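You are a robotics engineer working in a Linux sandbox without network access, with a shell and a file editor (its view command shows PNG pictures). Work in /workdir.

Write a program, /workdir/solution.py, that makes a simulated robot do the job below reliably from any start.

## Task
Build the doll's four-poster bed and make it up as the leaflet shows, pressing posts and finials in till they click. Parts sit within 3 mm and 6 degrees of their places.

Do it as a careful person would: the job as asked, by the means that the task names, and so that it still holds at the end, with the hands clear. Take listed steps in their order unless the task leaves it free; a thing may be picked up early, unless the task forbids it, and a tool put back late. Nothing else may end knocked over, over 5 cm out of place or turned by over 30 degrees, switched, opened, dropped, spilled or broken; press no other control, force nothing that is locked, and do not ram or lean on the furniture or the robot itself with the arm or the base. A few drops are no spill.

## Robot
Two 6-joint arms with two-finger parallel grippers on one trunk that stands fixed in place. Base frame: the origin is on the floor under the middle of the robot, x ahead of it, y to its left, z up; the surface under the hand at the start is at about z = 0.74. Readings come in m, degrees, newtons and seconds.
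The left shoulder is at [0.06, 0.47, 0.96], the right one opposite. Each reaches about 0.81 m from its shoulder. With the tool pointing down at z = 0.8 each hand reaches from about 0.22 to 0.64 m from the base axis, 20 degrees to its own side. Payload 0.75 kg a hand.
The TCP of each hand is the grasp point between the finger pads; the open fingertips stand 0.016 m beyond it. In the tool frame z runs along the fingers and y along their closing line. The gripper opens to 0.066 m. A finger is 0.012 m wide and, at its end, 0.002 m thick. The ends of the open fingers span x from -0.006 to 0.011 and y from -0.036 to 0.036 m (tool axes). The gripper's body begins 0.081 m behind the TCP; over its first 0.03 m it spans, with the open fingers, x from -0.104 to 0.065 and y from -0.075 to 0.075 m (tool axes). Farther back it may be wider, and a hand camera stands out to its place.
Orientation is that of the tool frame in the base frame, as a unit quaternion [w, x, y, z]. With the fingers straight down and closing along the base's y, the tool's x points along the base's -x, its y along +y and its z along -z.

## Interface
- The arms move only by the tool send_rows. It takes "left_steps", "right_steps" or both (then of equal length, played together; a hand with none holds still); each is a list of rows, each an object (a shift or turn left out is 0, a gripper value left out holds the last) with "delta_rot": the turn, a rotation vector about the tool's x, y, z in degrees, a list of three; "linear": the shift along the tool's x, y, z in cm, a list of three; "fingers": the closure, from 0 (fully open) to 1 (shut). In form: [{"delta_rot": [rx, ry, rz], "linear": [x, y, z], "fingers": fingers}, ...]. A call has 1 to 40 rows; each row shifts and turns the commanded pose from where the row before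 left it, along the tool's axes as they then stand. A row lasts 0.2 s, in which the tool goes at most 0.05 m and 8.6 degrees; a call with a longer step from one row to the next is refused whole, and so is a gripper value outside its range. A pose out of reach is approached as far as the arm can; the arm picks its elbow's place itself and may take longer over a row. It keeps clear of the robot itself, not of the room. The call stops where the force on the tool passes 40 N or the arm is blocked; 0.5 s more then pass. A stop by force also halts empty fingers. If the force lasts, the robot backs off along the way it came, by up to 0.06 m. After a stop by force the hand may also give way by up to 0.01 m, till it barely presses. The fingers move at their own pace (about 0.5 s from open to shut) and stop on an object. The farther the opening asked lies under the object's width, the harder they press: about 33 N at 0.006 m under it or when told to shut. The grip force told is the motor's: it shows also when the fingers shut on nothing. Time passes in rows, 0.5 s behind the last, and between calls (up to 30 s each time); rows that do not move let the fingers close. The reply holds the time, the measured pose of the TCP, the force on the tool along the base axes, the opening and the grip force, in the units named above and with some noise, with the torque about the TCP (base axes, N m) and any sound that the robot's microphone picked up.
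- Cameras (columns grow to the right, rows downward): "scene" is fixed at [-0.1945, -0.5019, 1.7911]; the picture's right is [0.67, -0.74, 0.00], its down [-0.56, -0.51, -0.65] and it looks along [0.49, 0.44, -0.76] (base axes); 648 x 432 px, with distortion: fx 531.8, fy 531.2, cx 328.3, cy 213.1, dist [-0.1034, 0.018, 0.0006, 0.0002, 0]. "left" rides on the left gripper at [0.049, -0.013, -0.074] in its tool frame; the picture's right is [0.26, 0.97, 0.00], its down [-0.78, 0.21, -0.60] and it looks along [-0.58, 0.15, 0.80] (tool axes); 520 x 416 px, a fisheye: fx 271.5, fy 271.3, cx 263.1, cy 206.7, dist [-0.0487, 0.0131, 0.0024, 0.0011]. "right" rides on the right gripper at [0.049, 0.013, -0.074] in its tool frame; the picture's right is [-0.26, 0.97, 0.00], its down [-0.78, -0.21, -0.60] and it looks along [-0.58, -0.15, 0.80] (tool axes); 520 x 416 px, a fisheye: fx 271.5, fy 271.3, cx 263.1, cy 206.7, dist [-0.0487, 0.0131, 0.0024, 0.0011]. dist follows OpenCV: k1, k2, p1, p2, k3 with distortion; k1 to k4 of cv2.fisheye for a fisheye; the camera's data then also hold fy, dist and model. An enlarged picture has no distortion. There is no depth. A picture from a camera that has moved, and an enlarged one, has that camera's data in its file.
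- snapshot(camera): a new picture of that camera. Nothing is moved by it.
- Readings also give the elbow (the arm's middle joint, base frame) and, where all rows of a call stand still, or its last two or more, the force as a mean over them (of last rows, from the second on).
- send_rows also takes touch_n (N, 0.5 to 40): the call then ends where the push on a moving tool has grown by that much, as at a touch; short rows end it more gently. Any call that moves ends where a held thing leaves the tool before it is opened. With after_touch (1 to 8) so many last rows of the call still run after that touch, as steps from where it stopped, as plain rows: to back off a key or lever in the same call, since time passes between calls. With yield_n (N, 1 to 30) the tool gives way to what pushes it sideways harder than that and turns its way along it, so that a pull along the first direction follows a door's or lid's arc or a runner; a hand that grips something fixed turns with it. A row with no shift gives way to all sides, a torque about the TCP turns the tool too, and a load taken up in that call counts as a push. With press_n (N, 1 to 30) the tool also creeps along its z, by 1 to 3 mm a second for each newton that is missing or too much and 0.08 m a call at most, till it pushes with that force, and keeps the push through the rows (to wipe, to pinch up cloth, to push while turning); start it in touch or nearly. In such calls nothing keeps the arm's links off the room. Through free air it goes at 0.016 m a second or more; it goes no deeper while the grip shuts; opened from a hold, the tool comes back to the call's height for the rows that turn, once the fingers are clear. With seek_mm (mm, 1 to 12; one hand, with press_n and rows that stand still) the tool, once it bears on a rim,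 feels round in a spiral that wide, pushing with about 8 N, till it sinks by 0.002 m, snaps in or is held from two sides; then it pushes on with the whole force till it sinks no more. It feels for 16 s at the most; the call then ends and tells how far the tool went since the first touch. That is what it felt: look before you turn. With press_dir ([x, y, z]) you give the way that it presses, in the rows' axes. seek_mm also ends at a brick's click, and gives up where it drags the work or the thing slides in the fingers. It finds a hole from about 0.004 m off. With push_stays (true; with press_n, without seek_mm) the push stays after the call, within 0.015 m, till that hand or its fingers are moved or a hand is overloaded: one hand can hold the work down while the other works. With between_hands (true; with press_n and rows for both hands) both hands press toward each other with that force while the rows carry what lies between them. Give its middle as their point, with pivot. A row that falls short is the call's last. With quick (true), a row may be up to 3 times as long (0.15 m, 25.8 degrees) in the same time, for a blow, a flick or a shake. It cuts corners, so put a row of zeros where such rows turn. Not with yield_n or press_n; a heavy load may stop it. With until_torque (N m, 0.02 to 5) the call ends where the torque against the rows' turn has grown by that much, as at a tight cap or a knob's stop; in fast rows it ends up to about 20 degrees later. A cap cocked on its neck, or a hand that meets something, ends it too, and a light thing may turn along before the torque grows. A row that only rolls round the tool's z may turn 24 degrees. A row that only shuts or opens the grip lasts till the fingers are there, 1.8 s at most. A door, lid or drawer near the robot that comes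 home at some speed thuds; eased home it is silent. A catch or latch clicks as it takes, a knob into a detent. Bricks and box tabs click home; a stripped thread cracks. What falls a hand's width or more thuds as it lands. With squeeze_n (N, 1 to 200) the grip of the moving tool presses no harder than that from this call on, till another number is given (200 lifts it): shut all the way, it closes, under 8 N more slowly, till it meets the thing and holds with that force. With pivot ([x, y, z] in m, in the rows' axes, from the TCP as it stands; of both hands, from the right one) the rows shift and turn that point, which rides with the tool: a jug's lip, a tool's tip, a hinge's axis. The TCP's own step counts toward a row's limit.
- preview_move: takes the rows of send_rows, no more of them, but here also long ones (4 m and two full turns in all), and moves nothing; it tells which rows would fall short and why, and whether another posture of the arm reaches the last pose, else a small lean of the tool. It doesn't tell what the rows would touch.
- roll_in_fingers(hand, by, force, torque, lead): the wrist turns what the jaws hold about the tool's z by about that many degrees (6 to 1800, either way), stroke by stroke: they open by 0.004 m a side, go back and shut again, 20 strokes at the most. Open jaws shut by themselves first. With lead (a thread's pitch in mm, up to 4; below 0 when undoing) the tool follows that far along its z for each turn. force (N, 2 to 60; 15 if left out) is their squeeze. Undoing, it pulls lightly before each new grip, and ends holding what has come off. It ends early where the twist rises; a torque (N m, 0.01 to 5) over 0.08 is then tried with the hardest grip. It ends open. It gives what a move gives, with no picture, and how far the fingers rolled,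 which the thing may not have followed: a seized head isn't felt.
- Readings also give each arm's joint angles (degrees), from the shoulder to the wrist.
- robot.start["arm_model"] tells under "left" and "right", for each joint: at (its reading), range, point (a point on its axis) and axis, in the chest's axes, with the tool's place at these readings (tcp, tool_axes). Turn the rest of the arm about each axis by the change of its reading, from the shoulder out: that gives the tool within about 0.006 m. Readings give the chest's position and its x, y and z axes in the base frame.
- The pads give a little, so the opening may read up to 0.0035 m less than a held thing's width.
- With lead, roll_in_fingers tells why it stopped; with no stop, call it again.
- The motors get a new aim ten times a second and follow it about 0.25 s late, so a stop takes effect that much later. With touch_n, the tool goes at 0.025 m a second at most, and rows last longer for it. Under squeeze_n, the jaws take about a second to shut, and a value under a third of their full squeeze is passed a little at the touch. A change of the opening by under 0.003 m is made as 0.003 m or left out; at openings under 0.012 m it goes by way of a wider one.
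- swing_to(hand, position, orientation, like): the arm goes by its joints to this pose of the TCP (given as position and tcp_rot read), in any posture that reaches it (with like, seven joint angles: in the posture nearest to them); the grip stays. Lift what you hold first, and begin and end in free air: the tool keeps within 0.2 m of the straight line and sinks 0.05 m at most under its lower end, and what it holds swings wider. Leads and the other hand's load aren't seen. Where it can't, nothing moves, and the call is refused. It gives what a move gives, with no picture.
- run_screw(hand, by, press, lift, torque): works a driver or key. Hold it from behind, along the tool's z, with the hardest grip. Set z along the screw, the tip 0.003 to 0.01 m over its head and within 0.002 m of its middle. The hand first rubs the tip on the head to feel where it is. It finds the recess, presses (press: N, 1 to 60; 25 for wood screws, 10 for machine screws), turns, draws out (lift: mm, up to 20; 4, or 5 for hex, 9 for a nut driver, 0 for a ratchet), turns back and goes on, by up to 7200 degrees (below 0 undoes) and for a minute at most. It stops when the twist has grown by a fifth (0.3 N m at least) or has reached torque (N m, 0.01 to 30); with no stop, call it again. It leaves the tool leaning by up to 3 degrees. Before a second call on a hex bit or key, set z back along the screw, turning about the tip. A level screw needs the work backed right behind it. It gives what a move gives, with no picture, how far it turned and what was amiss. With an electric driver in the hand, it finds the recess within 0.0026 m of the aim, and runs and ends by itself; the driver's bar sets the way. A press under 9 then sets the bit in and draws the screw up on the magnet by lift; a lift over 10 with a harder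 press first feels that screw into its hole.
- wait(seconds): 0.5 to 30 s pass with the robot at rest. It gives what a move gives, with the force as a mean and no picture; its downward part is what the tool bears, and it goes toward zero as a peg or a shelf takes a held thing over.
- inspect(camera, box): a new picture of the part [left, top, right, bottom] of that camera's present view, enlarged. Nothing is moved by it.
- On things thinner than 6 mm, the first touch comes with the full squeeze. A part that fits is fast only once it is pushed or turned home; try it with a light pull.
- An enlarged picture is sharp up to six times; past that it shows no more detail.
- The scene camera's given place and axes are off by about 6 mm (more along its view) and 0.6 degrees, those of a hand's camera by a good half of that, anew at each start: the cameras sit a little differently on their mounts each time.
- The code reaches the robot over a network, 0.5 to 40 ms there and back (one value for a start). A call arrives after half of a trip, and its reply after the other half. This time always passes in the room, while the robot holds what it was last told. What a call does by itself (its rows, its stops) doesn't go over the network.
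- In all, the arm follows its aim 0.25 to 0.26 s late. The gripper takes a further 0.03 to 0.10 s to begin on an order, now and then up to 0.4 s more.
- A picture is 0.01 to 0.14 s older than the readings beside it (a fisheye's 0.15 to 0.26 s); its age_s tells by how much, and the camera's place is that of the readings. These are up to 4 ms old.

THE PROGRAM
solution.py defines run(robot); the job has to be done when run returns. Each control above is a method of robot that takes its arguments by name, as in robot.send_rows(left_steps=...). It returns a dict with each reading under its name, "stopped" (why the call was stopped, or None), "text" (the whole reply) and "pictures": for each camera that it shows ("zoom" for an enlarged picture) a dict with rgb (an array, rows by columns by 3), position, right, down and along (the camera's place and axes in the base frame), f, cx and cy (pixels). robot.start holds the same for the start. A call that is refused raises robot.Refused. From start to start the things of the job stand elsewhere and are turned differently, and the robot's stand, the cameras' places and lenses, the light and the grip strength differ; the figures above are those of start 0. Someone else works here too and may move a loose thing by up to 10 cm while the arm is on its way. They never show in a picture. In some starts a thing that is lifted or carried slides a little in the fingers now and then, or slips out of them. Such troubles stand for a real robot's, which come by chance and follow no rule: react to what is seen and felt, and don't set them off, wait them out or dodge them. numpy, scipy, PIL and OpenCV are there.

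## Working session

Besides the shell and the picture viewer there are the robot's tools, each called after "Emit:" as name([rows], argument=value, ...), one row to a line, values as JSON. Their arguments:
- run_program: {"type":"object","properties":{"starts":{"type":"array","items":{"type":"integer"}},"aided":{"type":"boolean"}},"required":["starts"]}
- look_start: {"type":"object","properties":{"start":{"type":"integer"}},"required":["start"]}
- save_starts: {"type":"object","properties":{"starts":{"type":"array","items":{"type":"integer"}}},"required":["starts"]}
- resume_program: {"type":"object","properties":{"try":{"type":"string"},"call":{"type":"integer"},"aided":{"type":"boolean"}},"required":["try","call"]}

Start 0 reads:
time: 0.0
left_position: [0.454, 0.3586, 1.0266]
left_tcp_rot: [-0.011, 0.001, 1.0, 0.004]
left_ft_force: [-0.5, -0.6, 1.1]
left_torque: [-0.02, 0.0, 0.0]
left_width: 0.0659
left_grip_force: 0.0
left_joint angles: [15.8, 10.8, 0.0, 82.5, 0.0, 88.0, 15.7]
left_elbow: [0.1701, 0.439, 1.2439]
right_position: [0.3419, -0.0839, 1.002]
right_tcp_rot: [-0.007, -0.003, 1.0, -0.01]
right_ft_force: [0.1, 0.2, 0.6]
right_torque: [0.05, -0.03, -0.01]
right_width: 0.0659
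right_grip_force: 0.1
right_joint angles: [53.9, 25.4, 0.0, 65.2, 0.0, 90.7, 53.4]
right_elbow: [0.1678, -0.322, 1.205]
chest position: [-0.0001, -0.0001, 0.96]
chest axes: [[1.0, 0.0004, 0.0], [-0.0004, 1.0, 0.0], [0.0, 0.0, 1.0]]
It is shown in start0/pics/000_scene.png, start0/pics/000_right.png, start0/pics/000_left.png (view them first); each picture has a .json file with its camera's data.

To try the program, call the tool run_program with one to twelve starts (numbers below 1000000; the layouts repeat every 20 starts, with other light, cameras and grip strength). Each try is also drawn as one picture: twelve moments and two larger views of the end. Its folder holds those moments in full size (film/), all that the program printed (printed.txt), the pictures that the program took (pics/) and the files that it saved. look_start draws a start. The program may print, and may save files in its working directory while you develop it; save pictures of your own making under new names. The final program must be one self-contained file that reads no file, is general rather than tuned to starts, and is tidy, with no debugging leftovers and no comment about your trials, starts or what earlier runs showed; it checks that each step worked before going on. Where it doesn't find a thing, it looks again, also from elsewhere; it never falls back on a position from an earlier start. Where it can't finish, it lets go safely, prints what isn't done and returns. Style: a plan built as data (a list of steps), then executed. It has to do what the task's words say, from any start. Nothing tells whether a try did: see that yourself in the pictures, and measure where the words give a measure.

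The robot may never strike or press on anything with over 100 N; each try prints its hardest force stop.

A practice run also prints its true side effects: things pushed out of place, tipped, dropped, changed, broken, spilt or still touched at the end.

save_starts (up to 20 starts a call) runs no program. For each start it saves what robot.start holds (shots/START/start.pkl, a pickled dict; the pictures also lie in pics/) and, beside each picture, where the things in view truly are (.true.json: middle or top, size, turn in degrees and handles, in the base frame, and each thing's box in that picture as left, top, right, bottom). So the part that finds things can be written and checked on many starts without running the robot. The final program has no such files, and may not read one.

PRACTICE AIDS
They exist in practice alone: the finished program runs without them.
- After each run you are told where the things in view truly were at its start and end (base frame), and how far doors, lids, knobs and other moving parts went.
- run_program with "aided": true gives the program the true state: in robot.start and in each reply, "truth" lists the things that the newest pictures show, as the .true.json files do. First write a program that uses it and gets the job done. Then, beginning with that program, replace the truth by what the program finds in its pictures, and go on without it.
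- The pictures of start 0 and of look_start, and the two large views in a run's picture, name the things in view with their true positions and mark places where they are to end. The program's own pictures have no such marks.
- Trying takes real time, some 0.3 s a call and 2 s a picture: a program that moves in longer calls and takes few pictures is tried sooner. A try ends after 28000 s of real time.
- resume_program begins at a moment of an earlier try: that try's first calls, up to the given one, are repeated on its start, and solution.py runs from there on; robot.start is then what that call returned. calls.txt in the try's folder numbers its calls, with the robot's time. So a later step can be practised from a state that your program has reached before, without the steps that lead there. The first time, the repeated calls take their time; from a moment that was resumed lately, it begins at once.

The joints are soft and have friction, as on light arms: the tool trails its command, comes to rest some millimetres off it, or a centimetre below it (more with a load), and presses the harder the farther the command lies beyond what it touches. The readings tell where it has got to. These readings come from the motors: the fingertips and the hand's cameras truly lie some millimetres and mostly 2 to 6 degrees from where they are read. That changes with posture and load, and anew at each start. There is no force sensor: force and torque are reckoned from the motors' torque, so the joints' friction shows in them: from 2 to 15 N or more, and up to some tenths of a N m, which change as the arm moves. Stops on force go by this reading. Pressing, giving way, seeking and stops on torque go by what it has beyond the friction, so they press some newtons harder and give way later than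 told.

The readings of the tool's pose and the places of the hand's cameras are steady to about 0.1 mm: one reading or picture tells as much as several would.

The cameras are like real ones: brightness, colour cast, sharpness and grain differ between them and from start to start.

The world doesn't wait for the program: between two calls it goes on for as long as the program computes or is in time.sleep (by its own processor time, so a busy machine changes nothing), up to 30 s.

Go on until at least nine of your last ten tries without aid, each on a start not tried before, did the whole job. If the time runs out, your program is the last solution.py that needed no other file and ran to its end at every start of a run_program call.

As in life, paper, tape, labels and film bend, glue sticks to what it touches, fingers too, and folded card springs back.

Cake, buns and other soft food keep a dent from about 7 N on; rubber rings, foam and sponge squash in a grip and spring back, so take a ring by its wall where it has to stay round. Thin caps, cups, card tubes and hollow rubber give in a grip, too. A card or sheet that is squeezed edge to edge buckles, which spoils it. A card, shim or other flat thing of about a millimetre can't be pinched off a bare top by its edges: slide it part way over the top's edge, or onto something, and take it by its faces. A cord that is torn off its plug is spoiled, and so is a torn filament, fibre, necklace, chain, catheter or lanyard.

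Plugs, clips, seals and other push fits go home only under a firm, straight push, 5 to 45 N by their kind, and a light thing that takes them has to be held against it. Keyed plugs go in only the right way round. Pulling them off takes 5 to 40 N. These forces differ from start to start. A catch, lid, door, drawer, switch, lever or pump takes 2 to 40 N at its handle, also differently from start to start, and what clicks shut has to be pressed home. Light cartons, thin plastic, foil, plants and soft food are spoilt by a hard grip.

```bash
cd /workdir; ls -laR . | head -50; cat start0/pics/*.json; nproc; python3 -V; pip list 2>/dev/null
```

```text
.:
total 16
drwxr-xr-x  4 agent agent 4096 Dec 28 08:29 .
drwxr-xr-x 22 root  root  4096 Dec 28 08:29 ..
drwxr-xr-x  2 agent agent 4096 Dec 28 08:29 pics
drwxr-xr-x  3 agent agent 4096 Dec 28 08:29 start0

./pics:
total 8
drwxr-xr-x 2 agent agent 4096 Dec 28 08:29 .
drwxr-xr-x 4 agent agent 4096 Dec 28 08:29 ..

./start0:
total 12
drwxr-xr-x 3 agent agent 4096 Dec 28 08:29 .
drwxr-xr-x 4 agent agent 4096 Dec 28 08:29 ..
drwxr-xr-x 2 agent agent 4096 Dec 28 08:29 pics

./start0/pics:
total 1016
drwxr-xr-x 2 agent agent   4096 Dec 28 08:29 .
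drwxr-xr-x 3 agent agent   4096 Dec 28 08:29 ..
-rw-r--r-- 1 agent agent    269 Jan  1  1970 000_left.json
-rw-r--r-- 1 agent agent 312116 Jan  1  1970 000_left.png
-rw-r--r-- 1 agent agent    274 Jan  1  1970 000_right.json
-rw-r--r-- 1 agent agent 279214 Jan  1  1970 000_right.png
-rw-r--r-- 1 agent agent    277 Jan  1  1970 000_scene.json
-rw-r--r-- 1 agent agent 419154 Jan  1  1970 000_scene.png
{"position": [0.4078, 0.3459, 1.1018], "right": [-0.2543, 0.9671, 0.012], "down": [0.788, 0.2, 0.5822], "along": [0.5606, 0.1576, -0.8129], "f": 271.5, "cx": 263.1, "cy": 206.7, "fy": 271.3, "dist": [-0.0487, 0.0131, 0.0024, 0.0011], "model": "fisheye", "age_s": 0.246}{"position": [0.2942, -0.0696, 1.0768], "right": [0.2492, 0.9682, -0.0211], "down": [0.785, -0.1892, 0.5899], "along": [0.5672, -0.1636, -0.8072], "f": 271.5, "cx": 263.1, "cy": 206.7, "fy": 271.3, "dist": [-0.0487, 0.0131, 0.0024, 0.0011], "model": "fisheye", "age_s": 0.2}{"position": [-0.1945, -0.5019, 1.7911], "right": [0.6707, -0.7417, 0.0], "down": [-0.5609, -0.5072, -0.6543], "along": [0.4853, 0.4389, -0.7562], "f": 531.8, "cx": 328.3, "cy": 213.1, "fy": 531.2, "dist": [-0.1034, 0.018, 0.0006, 0.0002, 0], "model": "radial", "age_s": 0.051}2
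Python 3.13.15
```

View /workdir/start0/pics/000_scene.png

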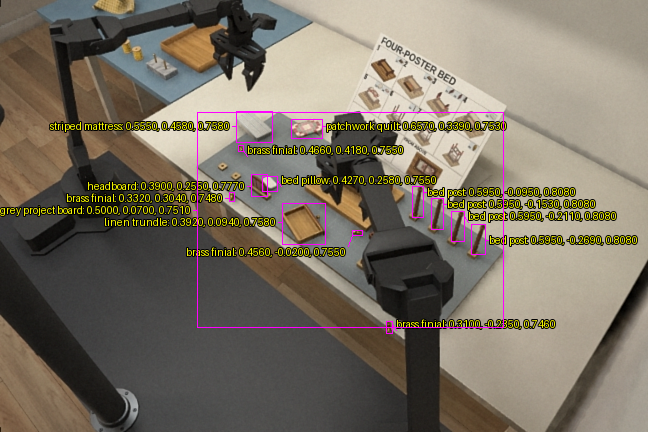

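View /workdir/start0/pics/000_right.png

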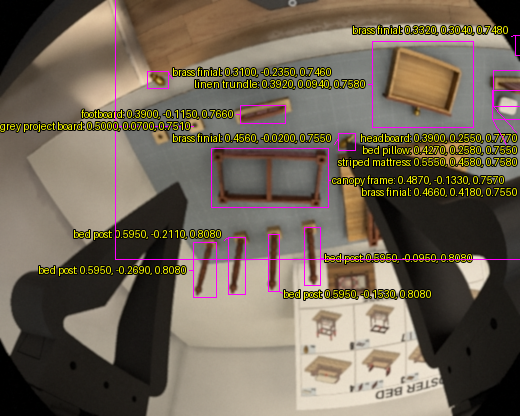

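View /workdir/start0/pics/000_left.png

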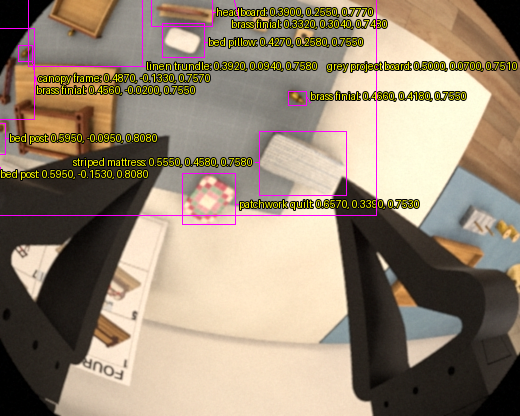

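Emit:
save_starts(starts=[0,1,2,3,4,5,6,7,8,9,10,11,12,13,14,15,16,17,18,19])

```text
shots/0: start.pkl, pics/000_scene.true.json, pics/000_right.true.json, pics/000_left.true.json
shots/1: start.pkl, pics/000_scene.true.json, pics/000_right.true.json, pics/000_left.true.json
shots/2: start.pkl, pics/000_scene.true.json, pics/000_right.true.json, pics/000_left.true.json
shots/3: start.pkl, pics/000_scene.true.json, pics/000_right.true.json, pics/000_left.true.json
shots/4: start.pkl, pics/000_scene.true.json, pics/000_right.true.json, pics/000_left.true.json
shots/5: start.pkl, pics/000_scene.true.json, pics/000_right.true.json, pics/000_left.true.json
shots/6: start.pkl, pics/000_scene.true.json, pics/000_right.true.json, pics/000_left.true.json
shots/7: start.pkl, pics/000_scene.true.json, pics/000_right.true.json, pics/000_left.true.json
shots/8: start.pkl, pics/000_scene.true.json, pics/000_right.true.json, pics/000_left.true.json
shots/9: start.pkl, pics/000_scene.true.json, pics/000_right.true.json, pics/000_left.true.json
shots/10: start.pkl, pics/000_scene.true.json, pics/000_right.true.json, pics/000_left.true.json
shots/11: start.pkl, pics/000_scene.true.json, pics/000_right.true.json, pics/000_left.true.json
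shots/12: start.pkl, pics/000_scene.true.json, pics/000_right.true.json, pics/000_left.true.json
shots/13: start.pkl, pics/000_scene.true.json, pics/000_right.true.json, pics/000_left.true.json
shots/14: start.pkl, pics/000_scene.true.json, pics/000_right.true.json, pics/000_left.true.json
shots/15: start.pkl, pics/000_scene.true.json, pics/000_right.true.json, pics/000_left.true.json
shots/16: start.pkl, pics/000_scene.true.json, pics/000_right.true.json, pics/000_left.true.json
shots/17: start.pkl, pics/000_scene.true.json, pics/000_right.true.json, pics/000_left.true.json
shots/18: start.pkl, pics/000_scene.true.json, pics/000_right.true.json, pics/000_left.true.json
shots/19: start.pkl, pics/000_scene.true.json, pics/000_right.true.json, pics/000_left.true.json
```

Emit:
look_start(start=1)

```text
time: 0.0
left_position: [0.3248, 0.1386, 1.0272]
left_tcp_rot: [-0.007, 0.002, 1.0, 0.008]
left_ft_force: [0.4, 0.3, -0.3]
left_torque: [0.01, -0.01, 0.03]
left_width: 0.066
left_grip_force: 0.0
left_joint angles: [51.3, 13.7, 0.0, 78.3, 0.1, 89.3, 51.1]
left_elbow: [0.1399, 0.3691, 1.2371]
right_position: [0.3097, -0.1718, 1.052]
right_tcp_rot: [-0.006, -0.003, 1.0, -0.006]
right_ft_force: [1.8, -0.2, -0.4]
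right_torque: [0.04, 0.01, 0.01]
right_width: 0.066
right_grip_force: 0.0
right_joint angles: [50.0, 6.3, 0.0, 83.6, 0.1, 91.0, 49.7]
right_elbow: [0.1189, -0.3989, 1.252]
chest position: [-0.0001, 0.0, 0.96]
chest axes: [[1.0, 0.0004, 0.0], [-0.0004, 1.0, 0.0], [0.0, 0.0, 1.0]]
pictures: runs/002_start1/pics/000_scene.png, runs/002_start1/pics/000_right.png, runs/002_start1/pics/000_left.png
```

```bash
cd /workdir; cat shots/0/pics/000_scene.true.json; echo; python3 -c "
import pickle
d=pickle.load(open('shots/0/start.pkl','rb'))
for k,v in d.items():
    if k=='pictures':
        for c,p in v.items(): print(c,{a:(b if a!='rgb' else b.shape) for a,b in p.items()})
    else: print(k,repr(v))
"
```

```text
{"time_s": 0.0, "things": [{"name": "linen trundle", "centre": [0.392, 0.094, 0.758], "size": [0.104, 0.082, 0.018], "yaw": 71.0, "tilt": 0, "foot_top_z": [0.749, 0.766], "box": [282, 203, 325, 244]}, {"name": "headboard", "centre": [0.39, 0.255, 0.777], "size": [0.054, 0.004, 0.056], "yaw": -90.0, "tilt": 0, "foot_top_z": [0.749, 0.805], "box": [251, 174, 267, 196]}, {"name": "footboard", "centre": [0.39, -0.115, 0.766], "size": [0.054, 0.004, 0.034], "yaw": -90.0, "tilt": 0, "foot_top_z": [0.749, 0.783]}, {"name": "striped mattress", "centre": [0.555, 0.458, 0.758], "size": [0.119, 0.056, 0.018], "yaw": -99.0, "tilt": 0, "foot_top_z": [0.749, 0.767], "box": [236, 111, 272, 142]}, {"name": "patchwork quilt", "centre": [0.657, 0.339, 0.753], "size": [0.082, 0.056, 0.009], "yaw": 158.0, "tilt": 0, "foot_top_z": [0.749, 0.758], "box": [291, 119, 322, 138]}, {"name": "bed pillow", "centre": [0.427, 0.258, 0.755], "size": [0.026, 0.044, 0.012], "yaw": -12.0, "tilt": 0, "foot_top_z": [0.749, 0.761], "box": [262, 176, 277, 191]}, {"name": "canopy frame", "centre": [0.487,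 -0.133, 0.757], "size": [0.149, 0.085, 0.017], "yaw": -105.0, "tilt": 0, "foot_top_z": [0.749, 0.766]}, {"name": "bed post", "centre": [0.595, -0.095, 0.808], "size": [0.013, 0.013, 0.117], "yaw": -90.0, "tilt": 0, "foot_top_z": [0.749, 0.866], "box": [412, 186, 423, 217]}, {"name": "bed post", "centre": [0.595, -0.153, 0.808], "size": [0.013, 0.013, 0.117], "yaw": -90.0, "tilt": 0, "foot_top_z": [0.749, 0.866], "box": [431, 198, 443, 229]}, {"name": "bed post", "centre": [0.595, -0.211, 0.808], "size": [0.013, 0.013, 0.117], "yaw": -90.0, "tilt": 0, "foot_top_z": [0.749, 0.866], "box": [451, 211, 464, 241]}, {"name": "bed post", "centre": [0.595, -0.269, 0.808], "size": [0.013, 0.013, 0.117], "yaw": -90.0, "tilt": 0, "foot_top_z": [0.749, 0.866], "box": [471, 224, 485, 254]}, {"name": "brass finial", "centre": [0.332, 0.304, 0.748], "size": [0.012, 0.012, 0.026], "yaw": -167.0, "tilt": 111, "foot_top_z": [0.737, 0.759], "box": [229, 192, 234, 201]}, {"name": "brass finial", "centre": [0.466, 0.418, 0.755], "size": [0.012, 0.012, 0.026], "yaw": -20.0, "tilt": 90, "foot_top_z": [0.748, 0.762], "box": [238, 145, 243, 151]}, {"name": "brass finial", "centre": [0.456, -0.02, 0.755], "size": [0.012, 0.012, 0.026], "yaw": 33.0, "tilt": 90, "foot_top_z": [0.748, 0.762], "box": [352, 230, 362, 235]}, {"name": "brass finial", "centre": [0.31, -0.235, 0.746], "size": [0.012, 0.012, 0.026], "yaw": 125.0, "tilt": 88, "foot_top_z": [0.738, 0.753], "box": [386, 321, 392, 333]}, {"name": "grey project board", "centre": [0.5, 0.07, 0.751], "size": [0.78, 0.32, 0.022], "yaw": -90.0, "tilt": 0, "foot_top_z": [0.74, 0.762], "box": [197, 112, 503, 327]}]}
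stopped None
text 'time: 0.0\nleft_position: [0.454, 0.3586, 1.0266]\nleft_tcp_rot: [-0.011, 0.001, 1.0, 0.004]\nleft_ft_force: [-0.5, -0.6, 1.1]\nleft_torque: [-0.02, 0.0, 0.0]\nleft_width: 0.0659\nleft_grip_force: 0.0\nleft_joint angles: [15.8, 10.8, 0.0, 82.5, 0.0, 88.0, 15.7]\nleft_elbow: [0.1701, 0.439, 1.2439]\nright_position: [0.3419, -0.0839, 1.002]\nright_tcp_rot: [-0.007, -0.003, 1.0, -0.01]\nright_ft_force: [0.1, 0.2, 0.6]\nright_torque: [0.05, -0.03, -0.01]\nright_width: 0.0659\nright_grip_force: 0.1\nright_joint angles: [53.9, 25.4, 0.0, 65.2, 0.0, 90.7, 53.4]\nright_elbow: [0.1678, -0.322, 1.205]\nchest position: [-0.0001, -0.0001, 0.96]\nchest axes: [[1.0, 0.0004, 0.0], [-0.0004, 1.0, 0.0], [0.0, 0.0, 1.0]]'
time 0.0
left_position [0.454, 0.3586, 1.0266]
left_tcp_rot [-0.011, 0.001, 1.0, 0.004]
left_ft_force [-0.5, -0.6, 1.1]
left_torque [-0.02, 0.0, 0.0]
left_width 0.0659
left_grip_force 0.0
left_joint angles [15.8, 10.8, 0.0, 82.5, 0.0, 88.0, 15.7]
left_elbow [0.1701, 0.439, 1.2439]
right_position [0.3419, -0.0839, 1.002]
right_tcp_rot [-0.007, -0.003, 1.0, -0.01]
right_ft_force [0.1, 0.2, 0.6]
right_torque [0.05, -0.03, -0.01]
right_width 0.0659
right_grip_force 0.1
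right_joint angles [53.9, 25.4, 0.0, 65.2, 0.0, 90.7, 53.4]
right_elbow [0.1678, -0.322, 1.205]
chest position [-0.0001, -0.0001, 0.96]
chest axes [[1.0, 0.0004, 0.0], [-0.0004, 1.0, 0.0], [0.0, 0.0, 1.0]]
scene {'position': array([-0.1945, -0.5019,  1.7911]), 'right': array([ 0.6707, -0.7417,  0.    ]), 'down': array([-0.5609, -0.5072, -0.6543]), 'along': array([ 0.4853,  0.4389, -0.7562]), 'f': 531.8, 'cx': 328.3, 'cy': 213.1, 'fy': 531.2, 'dist': array([-0.1034,  0.018 ,  0.0006,  0.0002,  0.    ]), 'model': 'radial', 'age_s': 0.051, 'rgb': (432, 648, 3)}
right {'position': array([ 0.2942, -0.0696,  1.0768]), 'right': array([ 0.2492,  0.9682, -0.0211]), 'down': array([ 0.785 , -0.1892,  0.5899]), 'along': array([ 0.5672, -0.1636, -0.8072]), 'f': 271.5, 'cx': 263.1, 'cy': 206.7, 'fy': 271.3, 'dist': array([-0.0487,  0.0131,  0.0024,  0.0011]), 'model': 'fisheye', 'age_s': 0.2, 'rgb': (416, 520, 3)}
left {'position': array([0.4078, 0.3459, 1.1018]), 'right': array([-0.2543,  0.9671,  0.012 ]), 'down': array([0.788 , 0.2   , 0.5822]), 'along': array([ 0.5606,  0.1576, -0.8129]), 'f': 271.5, 'cx': 263.1, 'cy': 206.7, 'fy': 271.3, 'dist': array([-0.0487,  0.0131,  0.0024,  0.0011]), 'model': 'fisheye', 'age_s': 0.246, 'rgb': (416, 520, 3)}
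arm_model {'left': {'at': [15.82, 10.79, 0.0, 82.5, -0.03, 88.01, 15.68], 'range': [[-175.0, 175.0], [-104.0, 70.0], [0.0, 0.0], [2.0, 178.0], [-175.0, 175.0], [-105.0, 126.0], [-175.0, 175.0]], 'point': [[0.06, 0.47, -0.048], [0.06, 0.47, 0.0], [0.06, 0.47, 0.0], [0.1703, 0.4387, 0.2835], [0.3624, 0.3843, 0.2721], [0.4585, 0.3571, 0.2663], [0.4562, 0.3578, 0.1616]], 'axis': [[0.0, 0.0, -1.0], [0.2726, 0.9621, 0.0], [0.0, 0.0, 0.0], [0.2726, 0.9621, 0.0], [-0.9605, 0.2722, 0.0574], [0.2726, 0.9621, 0.0005], [0.0217, -0.0066, 0.9997]], 'slides': [False, False, False, False, False, False, False], 'tcp': [0.4542, 0.3584, 0.0666], 'tool_axes': [[-0.9998, 0.0016, 0.0209], [0.0017, 1.0, 0.0066], [-0.0209, 0.0066, -0.9998]]}, 'right': {'at': [53.87, 25.44, 0.0, 65.24, 0.04, 90.69, 53.44], 'range': [[-175.0, 175.0], [-104.0, 70.0], [0.0, 0.0], [2.0, 178.0], [-175.0, 175.0], [-105.0, 126.0], [-175.0, 175.0]], 'point': [[0.06, -0.47, -0.0481], [0.06, -0.47, 0.0], [0.06, -0.47, 0.0], [0.1677, -0.3225, 0.2453], [0.2856, -0.161, 0.243], [0.3446, -0.0802, 0.2418], [0.343, -0.0822, 0.1371]], 'axis': [[0.0, 0.0, 1.0], [-0.8076, 0.5897, 0.0], [0.0, 0.0, 0.0], [-0.8076, 0.5897, 0.0], [0.5896, 0.8076, -0.0118], [-0.8076, 0.5897, 0.0008], [-0.0147, -0.0188, -0.9997]], 'slides': [False, False, False, False, False, False, False], 'tcp': [0.3417, -0.084, 0.0421], 'tool_axes': [[-0.9999, -0.0064, 0.014], [-0.0067, 0.9998, -0.0187], [-0.0139, -0.0187, -0.9997]]}}
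```

View /workdir/runs/002_start1/pics/000_scene.png

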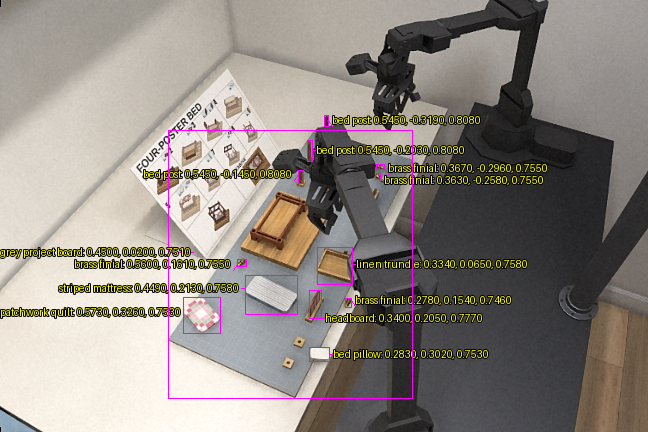

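```bash
cd /workdir; python3 - <<'E'
import pickle,json,numpy as np
from PIL import Image
for s in range(20):
    d=pickle.load(open(f'shots/{s}/start.pkl','rb'))
    p=d['pictures']['scene']
    print(s,p['position'],p['along'],p['f'],p['rgb'].shape,d['left_position'],d['right_position'],d['chest position'], d['pictures']['left']['f'])
for k in range(0,20,10):
  W=Image.new('RGB',(648*3,432*4))
  for s in range(k,k+10):
    d=pickle.load(open(f'shots/{s}/start.pkl','rb'))
    W.paste(Image.fromarray(d['pictures']['scene']['rgb']),(648*((s-k)%3),432*((s-k)//3)))
  W.save(f'pics/scenes{k}.png')
E
python3 - <<'E'
import json
for s in range(20):
    T={}
    for c in ['scene','left','right']:
        for t in json.load(open(f'/workdir/shots/{s}/pics/000_{c}.true.json'))['things']:
            T[(t['name'],tuple(t['centre']))]=t
    print('---',s)
    for k in sorted(T):
        t=T[k]; print('  ',t['name'],t['centre'],t['size'],t['yaw'],t['tilt'],{a:b for a,b in t.items() if a not in('name','centre','size','yaw','tilt','box','foot_top_z')})
    if s>5: break
E
```

```text
0 [-0.1945 -0.5019  1.7911] [ 0.4853  0.4389 -0.7562] 531.8 (432, 648, 3) [0.454, 0.3586, 1.0266] [0.3419, -0.0839, 1.002] [-0.0001, -0.0001, 0.96] 271.5
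1 [0.0618 0.7668 1.8355] [ 0.2657 -0.5928 -0.7602] 531.8 (432, 648, 3) [0.3248, 0.1386, 1.0272] [0.3097, -0.1718, 1.052] [-0.0001, 0.0, 0.96] 271.5
2 [0.1843 0.8174 1.2541] [ 0.2006 -0.863  -0.4637] 470.2 (432, 648, 3) [0.329, 0.1296, 1.0454] [0.3555, -0.2189, 1.0597] [0.0, -0.0, 0.9601] 271.5
3 [-0.0098 -0.2869  2.0467] [ 0.3264  0.2501 -0.9115] 531.8 (432, 648, 3) [0.3204, 0.1498, 1.0063] [0.3235, -0.1415, 1.0498] [0.0, -0.0001, 0.9599] 271.5
4 [0.2353 0.7321 1.4092] [ 0.2813 -0.7228 -0.6312] 401.9 (432, 648, 3) [0.3746, 0.1852, 0.9879] [0.3334, -0.1137, 0.9864] [0.0, 0.0001, 0.9599] 271.5
5 [ 0.106  -0.513   1.6297] [ 0.3611  0.5036 -0.7849] 435.0 (432, 648, 3) [0.3138, 0.1642, 1.077] [0.3682, -0.1961, 1.0249] [0.0001, 0.0001, 0.96] 271.5
6 [0.1655 0.5638 1.6198] [ 0.3164 -0.5507 -0.7724] 428.3 (432, 648, 3) [0.3711, 0.1918, 1.01] [0.3322, -0.1179, 0.9886] [0.0001, 0.0001, 0.96] 271.5
7 [0.2387 0.1315 1.7898] [ 0.2108 -0.2002 -0.9568] 408.5 (432, 648, 3) [0.3378, 0.1025, 1.0166] [0.3436, -0.2385, 1.057] [0.0, 0.0001, 0.96] 271.5
8 [0.2242 0.5865 1.5242] [ 0.2151 -0.6387 -0.7387] 400.6 (432, 648, 3) [0.3303, 0.1261, 1.0368] [0.3278, -0.1313, 1.0509] [0.0, 0.0001, 0.96] 271.5
9 [0.0775 0.7957 1.8979] [ 0.2555 -0.5709 -0.7802] 531.8 (432, 648, 3) [0.3615, 0.2094, 1.0415] [0.3284, -0.1296, 1.0295] [-0.0001, -0.0001, 0.9599] 271.5
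10 [0.2412 0.6138 1.4278] [ 0.2986 -0.7008 -0.6478] 414.5 (432, 648, 3) [0.2873, 0.0275, 1.0399] [0.342, -0.2397, 1.0283] [-0.0001, -0.0, 0.96] 271.5
11 [ 0.3915 -0.4661  1.6449] [ 0.0567  0.4873 -0.8714] 459.6 (432, 648, 3) [0.4233, 0.2477, 1.0127] [0.3474, -0.0538, 0.9917] [-0.0001, 0.0001, 0.96] 271.5
12 [0.032  0.1606 2.1811] [ 0.2709 -0.1036 -0.957 ] 531.8 (432, 648, 3) [0.3203, 0.1497, 1.011] [0.321, -0.1466, 0.9988] [0.0002, 0.0001, 0.9602] 271.5
13 [0.0387 0.6453 1.9422] [ 0.2959 -0.556  -0.7767] 531.8 (432, 648, 3) [0.2837, 0.0561, 1.0572] [0.2257, -0.6768, 1.0076] [0.0, 0.0001, 0.9602] 271.5
14 [0.1575 0.7898 1.4371] [ 0.3154 -0.7108 -0.6288] 418.1 (432, 648, 3) [0.2643, 0.119, 1.076] [0.3313, -0.1207, 1.0256] [0.0, 0.0, 0.96] 271.5
15 [-0.1718  0.7602  1.7322] [ 0.4475 -0.619  -0.6455] 531.8 (432, 648, 3) [0.3282, 0.1319, 1.046] [0.3204, -0.1485, 1.0107] [0.0, -0.0001, 0.96] 271.5
16 [0.1059 0.6522 1.4845] [ 0.3296 -0.6536 -0.6814] 411.1 (432, 648, 3) [0.2675, 0.1119, 1.0722] [0.2611, -0.1258, 1.0859] [0.0001, -0.0001, 0.9599] 271.5
17 [ 0.2416 -0.5696  1.5562] [ 0.148   0.6099 -0.7786] 453.6 (432, 648, 3) [0.3216, 0.1489, 1.0644] [0.279, -0.0719, 1.0589] [-0.0, 0.0, 0.9599] 271.5
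18 [0.0766 0.8712 1.7261] [ 0.2921 -0.676  -0.6766] 527.8 (432, 648, 3) [0.3427, 0.0832, 0.9643] [0.3498, -0.2291, 1.0013] [0.0001, 0.0, 0.9599] 271.5
19 [-0.091   0.497   1.9557] [ 0.4007 -0.4222 -0.8131] 531.8 (432, 648, 3) [0.3396, 0.0966, 1.0357] [0.3366, -0.2486, 1.0855] [-0.0001, 0.0, 0.9598] 271.5
--- 0
   bed pillow [0.427, 0.258, 0.755] [0.026, 0.044, 0.012] -12.0 0 {}
   bed post [0.595, -0.269, 0.808] [0.013, 0.013, 0.117] -90.0 0 {}
   bed post [0.595, -0.211, 0.808] [0.013, 0.013, 0.117] -90.0 0 {}
   bed post [0.595, -0.153, 0.808] [0.013, 0.013, 0.117] -90.0 0 {}
   bed post [0.595, -0.095, 0.808] [0.013, 0.013, 0.117] -90.0 0 {}
   brass finial [0.31, -0.235, 0.746] [0.012, 0.012, 0.026] 125.0 88 {}
   brass finial [0.332, 0.304, 0.748] [0.012, 0.012, 0.026] -167.0 111 {}
   brass finial [0.456, -0.02, 0.755] [0.012, 0.012, 0.026] 33.0 90 {}
   brass finial [0.466, 0.418, 0.755] [0.012, 0.012, 0.026] -20.0 90 {}
   canopy frame [0.487, -0.133, 0.757] [0.149, 0.085, 0.017] -105.0 0 {}
   footboard [0.39, -0.115, 0.766] [0.054, 0.004, 0.034] -90.0 0 {}
   grey project board [0.5, 0.07, 0.751] [0.78, 0.32, 0.022] -90.0 0 {}
   headboard [0.39, 0.255, 0.777] [0.054, 0.004, 0.056] -90.0 0 {}
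   linen trundle [0.392, 0.094, 0.758] [0.104, 0.082, 0.018] 71.0 0 {}
   patchwork quilt [0.657, 0.339, 0.753] [0.082, 0.056, 0.009] 158.0 0 {}
   striped mattress [0.555, 0.458, 0.758] [0.119, 0.056, 0.018] -99.0 0 {}
--- 1
   bed pillow [0.283, 0.302, 0.753] [0.026, 0.044, 0.012] -65.0 21 {}
   bed post [0.545, -0.319, 0.808] [0.013, 0.013, 0.117] -90.0 0 {}
   bed post [0.545, -0.261, 0.808] [0.013, 0.013, 0.117] -90.0 0 {}
   bed post [0.545, -0.203, 0.808] [0.013, 0.013, 0.117] -90.0 0 {}
   bed post [0.545, -0.145, 0.808] [0.013, 0.013, 0.117] -90.0 0 {}
   brass finial [0.278, 0.154, 0.746] [0.012, 0.012, 0.026] 175.0 90 {}
   brass finial [0.363, -0.258, 0.755] [0.012, 0.012, 0.026] -26.0 90 {}
   brass finial [0.367, -0.296, 0.755] [0.012, 0.012, 0.026] 178.0 90 {}
   brass finial [0.56, 0.161, 0.755] [0.012, 0.012, 0.026] 71.0 90 {}
   canopy frame [0.44, -0.21, 0.757] [0.149, 0.085, 0.017] -90.0 0 {}
   footboard [0.34, -0.165, 0.766] [0.054, 0.004, 0.034] -90.0 0 {}
   grey project board [0.45, 0.02, 0.751] [0.78, 0.32, 0.022] -90.0 0 {}
   headboard [0.34, 0.205, 0.777] [0.054, 0.004, 0.056] -90.0 0 {}
   linen trundle [0.334, 0.065, 0.758] [0.104, 0.082, 0.018] 4.0 0 {}
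   patchwork quilt [0.573, 0.326, 0.753] [0.082, 0.056, 0.009] -23.0 0 {}
   striped mattress [0.449, 0.213, 0.758] [0.119, 0.056, 0.018] -5.0 0 {}
--- 2
   bed pillow [0.393, 0.303, 0.755] [0.026, 0.044, 0.012] -171.0 0 {}
   bed post [0.545, -0.369, 0.808] [0.013, 0.013, 0.117] -90.0 0 {}
   bed post [0.545, -0.311, 0.808] [0.013, 0.013, 0.117] -90.0 0 {}
   bed post [0.545, -0.253, 0.808] [0.013, 0.013, 0.117] -90.0 0 {}
   bed post [0.545, -0.195, 0.808] [0.013, 0.013, 0.117] -90.0 0 {}
   brass finial [0.275, 0.18, 0.746] [0.012, 0.012, 0.026] -173.0 90 {}
   brass finial [0.357, -0.385, 0.755] [0.012, 0.012, 0.026] 127.0 90 {}
   brass finial [0.518, -0.261, 0.755] [0.012, 0.012, 0.026] 60.0 90 {}
   brass finial [0.566, 0.153, 0.755] [0.012, 0.012, 0.026] -105.0 90 {}
   canopy frame [0.44, -0.26, 0.757] [0.149, 0.085, 0.017] -90.0 0 {}
   footboard [0.34, -0.215, 0.766] [0.054, 0.004, 0.034] -90.0 0 {}
   grey project board [0.45, -0.03, 0.751] [0.78, 0.32, 0.022] -90.0 0 {}
   headboard [0.34, 0.155, 0.777] [0.054, 0.004, 0.056] -90.0 0 {}
   linen trundle [0.346, -0.042, 0.758] [0.104, 0.082, 0.018] -153.0 0 {}
   patchwork quilt [0.519, 0.359, 0.753] [0.082, 0.056, 0.009] 87.0 0 {}
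   striped mattress [0.393, 0.203, 0.758] [0.119, 0.056, 0.018] 88.0 0 {}
--- 3
   bed pillow [0.598, 0.309, 0.755] [0.026, 0.044, 0.012] 115.0 0 {}
   bed post [0.545, -0.319, 0.808] [0.013, 0.013, 0.117] -90.0 0 {}
   bed post [0.545, -0.261, 0.808] [0.013, 0.013, 0.117] -90.0 0 {}
   bed post [0.545, -0.203, 0.808] [0.013, 0.013, 0.117] -90.0 0 {}
   bed post [0.545, -0.145, 0.808] [0.013, 0.013, 0.117] -90.0 0 {}
   brass finial [0.344, 0.385, 0.755] [0.012, 0.012, 0.026] -108.0 90 {}
   brass finial [0.379, -0.347, 0.755] [0.012, 0.012, 0.026] 100.0 90 {}
   brass finial [0.399, 0.014, 0.755] [0.012, 0.012, 0.026] 131.0 90 {}
   brass finial [0.512, -0.303, 0.755] [0.012, 0.012, 0.026] 75.0 90 {}
   canopy frame [0.44, -0.21, 0.757] [0.149, 0.085, 0.017] -90.0 0 {}
   footboard [0.34, -0.165, 0.766] [0.054, 0.004, 0.034] -90.0 0 {}
   grey project board [0.45, 0.02, 0.751] [0.78, 0.32, 0.022] -90.0 0 {}
   headboard [0.34, 0.205, 0.777] [0.054, 0.004, 0.056] -90.0 0 {}
   linen trundle [0.314, 0.056, 0.758] [0.104, 0.082, 0.018] 178.0 0 {}
   patchwork quilt [0.445, 0.195, 0.753] [0.082, 0.056, 0.009] 163.0 0 {}
   striped mattress [0.478, 0.33, 0.758] [0.119, 0.056, 0.018] -101.0 0 {}
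--- 4
   bed pillow [0.338, 0.256, 0.755] [0.026, 0.044, 0.012] -111.0 29 {}
   bed post [0.595, -0.319, 0.808] [0.013, 0.013, 0.117] -90.0 0 {}
   bed post [0.595, -0.261, 0.808] [0.013, 0.013, 0.117] -90.0 0 {}
   bed post [0.595, -0.203, 0.808] [0.013, 0.013, 0.117] -90.0 0 {}
   bed post [0.595, -0.145, 0.808] [0.013, 0.013, 0.117] -90.0 0 {}
   brass finial [0.377, -0.118, 0.755] [0.012, 0.012, 0.026] -149.0 90 {}
   brass finial [0.409, -0.248, 0.755] [0.012, 0.012, 0.026] -103.0 90 {}
   brass finial [0.415, 0.403, 0.755] [0.012, 0.012, 0.026] 115.0 90 {}
   brass finial [0.535, 0.343, 0.755] [0.012, 0.012, 0.026] 0.0 90 {}
   canopy frame [0.49, -0.21, 0.757] [0.149, 0.085, 0.017] -90.0 0 {}
   footboard [0.39, -0.165, 0.766] [0.054, 0.004, 0.034] -90.0 0 {}
   grey project board [0.5, 0.02, 0.751] [0.78, 0.32, 0.022] -90.0 0 {}
   headboard [0.39, 0.205, 0.777] [0.054, 0.004, 0.056] -90.0 0 {}
   linen trundle [0.403, 0.048, 0.758] [0.104, 0.082, 0.018] -170.0 0 {}
   patchwork quilt [0.663, 0.311, 0.753] [0.082, 0.056, 0.009] 14.0 12 {}
   striped mattress [0.47, 0.225, 0.758] [0.119, 0.056, 0.018] -90.0 0 {}
--- 5
   bed pillow [0.383, 0.342, 0.755] [0.026, 0.044, 0.012] 175.0 0 {}
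   bed post [0.595, -0.369, 0.808] [0.013, 0.013, 0.117] -90.0 0 {}
   bed post [0.595, -0.311, 0.808] [0.013, 0.013, 0.117] -90.0 0 {}
   bed post [0.595, -0.253, 0.808] [0.013, 0.013, 0.117] -90.0 0 {}
   bed post [0.595, -0.195, 0.808] [0.013, 0.013, 0.117] -90.0 0 {}
   brass finial [0.349, 0.169, 0.755] [0.012, 0.012, 0.026] 42.0 90 {}
   brass finial [0.434, -0.387, 0.755] [0.012, 0.012, 0.026] -16.0 90 {}
   brass finial [0.458, -0.217, 0.755] [0.012, 0.012, 0.026] -96.0 90 {}
   brass finial [0.497, 0.336, 0.755] [0.012, 0.012, 0.026] -59.0 90 {}
   canopy frame [0.517, -0.351, 0.757] [0.149, 0.085, 0.017] 83.0 0 {}
   footboard [0.39, -0.215, 0.766] [0.054, 0.004, 0.034] -90.0 0 {}
   grey project board [0.5, -0.03, 0.751] [0.78, 0.32, 0.022] -90.0 0 {}
   headboard [0.39, 0.155, 0.777] [0.054, 0.004, 0.056] -90.0 0 {}
   linen trundle [0.378, 0.057, 0.758] [0.104, 0.082, 0.018] -21.0 0 {}
   patchwork quilt [0.51, 0.219, 0.753] [0.082, 0.056, 0.009] 68.0 0 {}
   striped mattress [0.631, 0.305, 0.758] [0.119, 0.056, 0.018] -35.0 0 {}
--- 6
   bed pillow [0.506, 0.389, 0.755] [0.026, 0.044, 0.012] 66.0 0 {}
   bed post [0.595, -0.319, 0.808] [0.013, 0.013, 0.117] -90.0 0 {}
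   bed post [0.595, -0.261, 0.808] [0.013, 0.013, 0.117] -90.0 0 {}
   bed post [0.595, -0.203, 0.808] [0.013, 0.013, 0.117] -90.0 0 {}
   bed post [0.595, -0.145, 0.808] [0.013, 0.013, 0.117] -90.0 0 {}
   brass finial [0.391, 0.002, 0.755] [0.012, 0.012, 0.026] 140.0 90 {}
   brass finial [0.601, 0.398, 0.755] [0.012, 0.012, 0.026] 120.0 90 {}
   brass finial [0.622, 0.35, 0.755] [0.012, 0.012, 0.026] 12.0 90 {}
   brass finial [0.626, -0.319, 0.755] [0.012, 0.012, 0.026] -99.0 90 {}
   canopy frame [0.508, -0.222, 0.757] [0.149, 0.085, 0.017] -70.0 0 {}
   footboard [0.39, -0.165, 0.766] [0.054, 0.004, 0.034] -90.0 0 {}
   grey project board [0.5, 0.02, 0.751] [0.78, 0.32, 0.022] -90.0 0 {}
   headboard [0.39, 0.205, 0.777] [0.054, 0.004, 0.056] -90.0 0 {}
   linen trundle [0.376, 0.11, 0.758] [0.104, 0.082, 0.018] -94.0 0 {}
   patchwork quilt [0.623, 0.2, 0.753] [0.082, 0.056, 0.009] 77.0 0 {}
   striped mattress [0.47, 0.225, 0.758] [0.119, 0.056, 0.018] -90.0 0 {}
```

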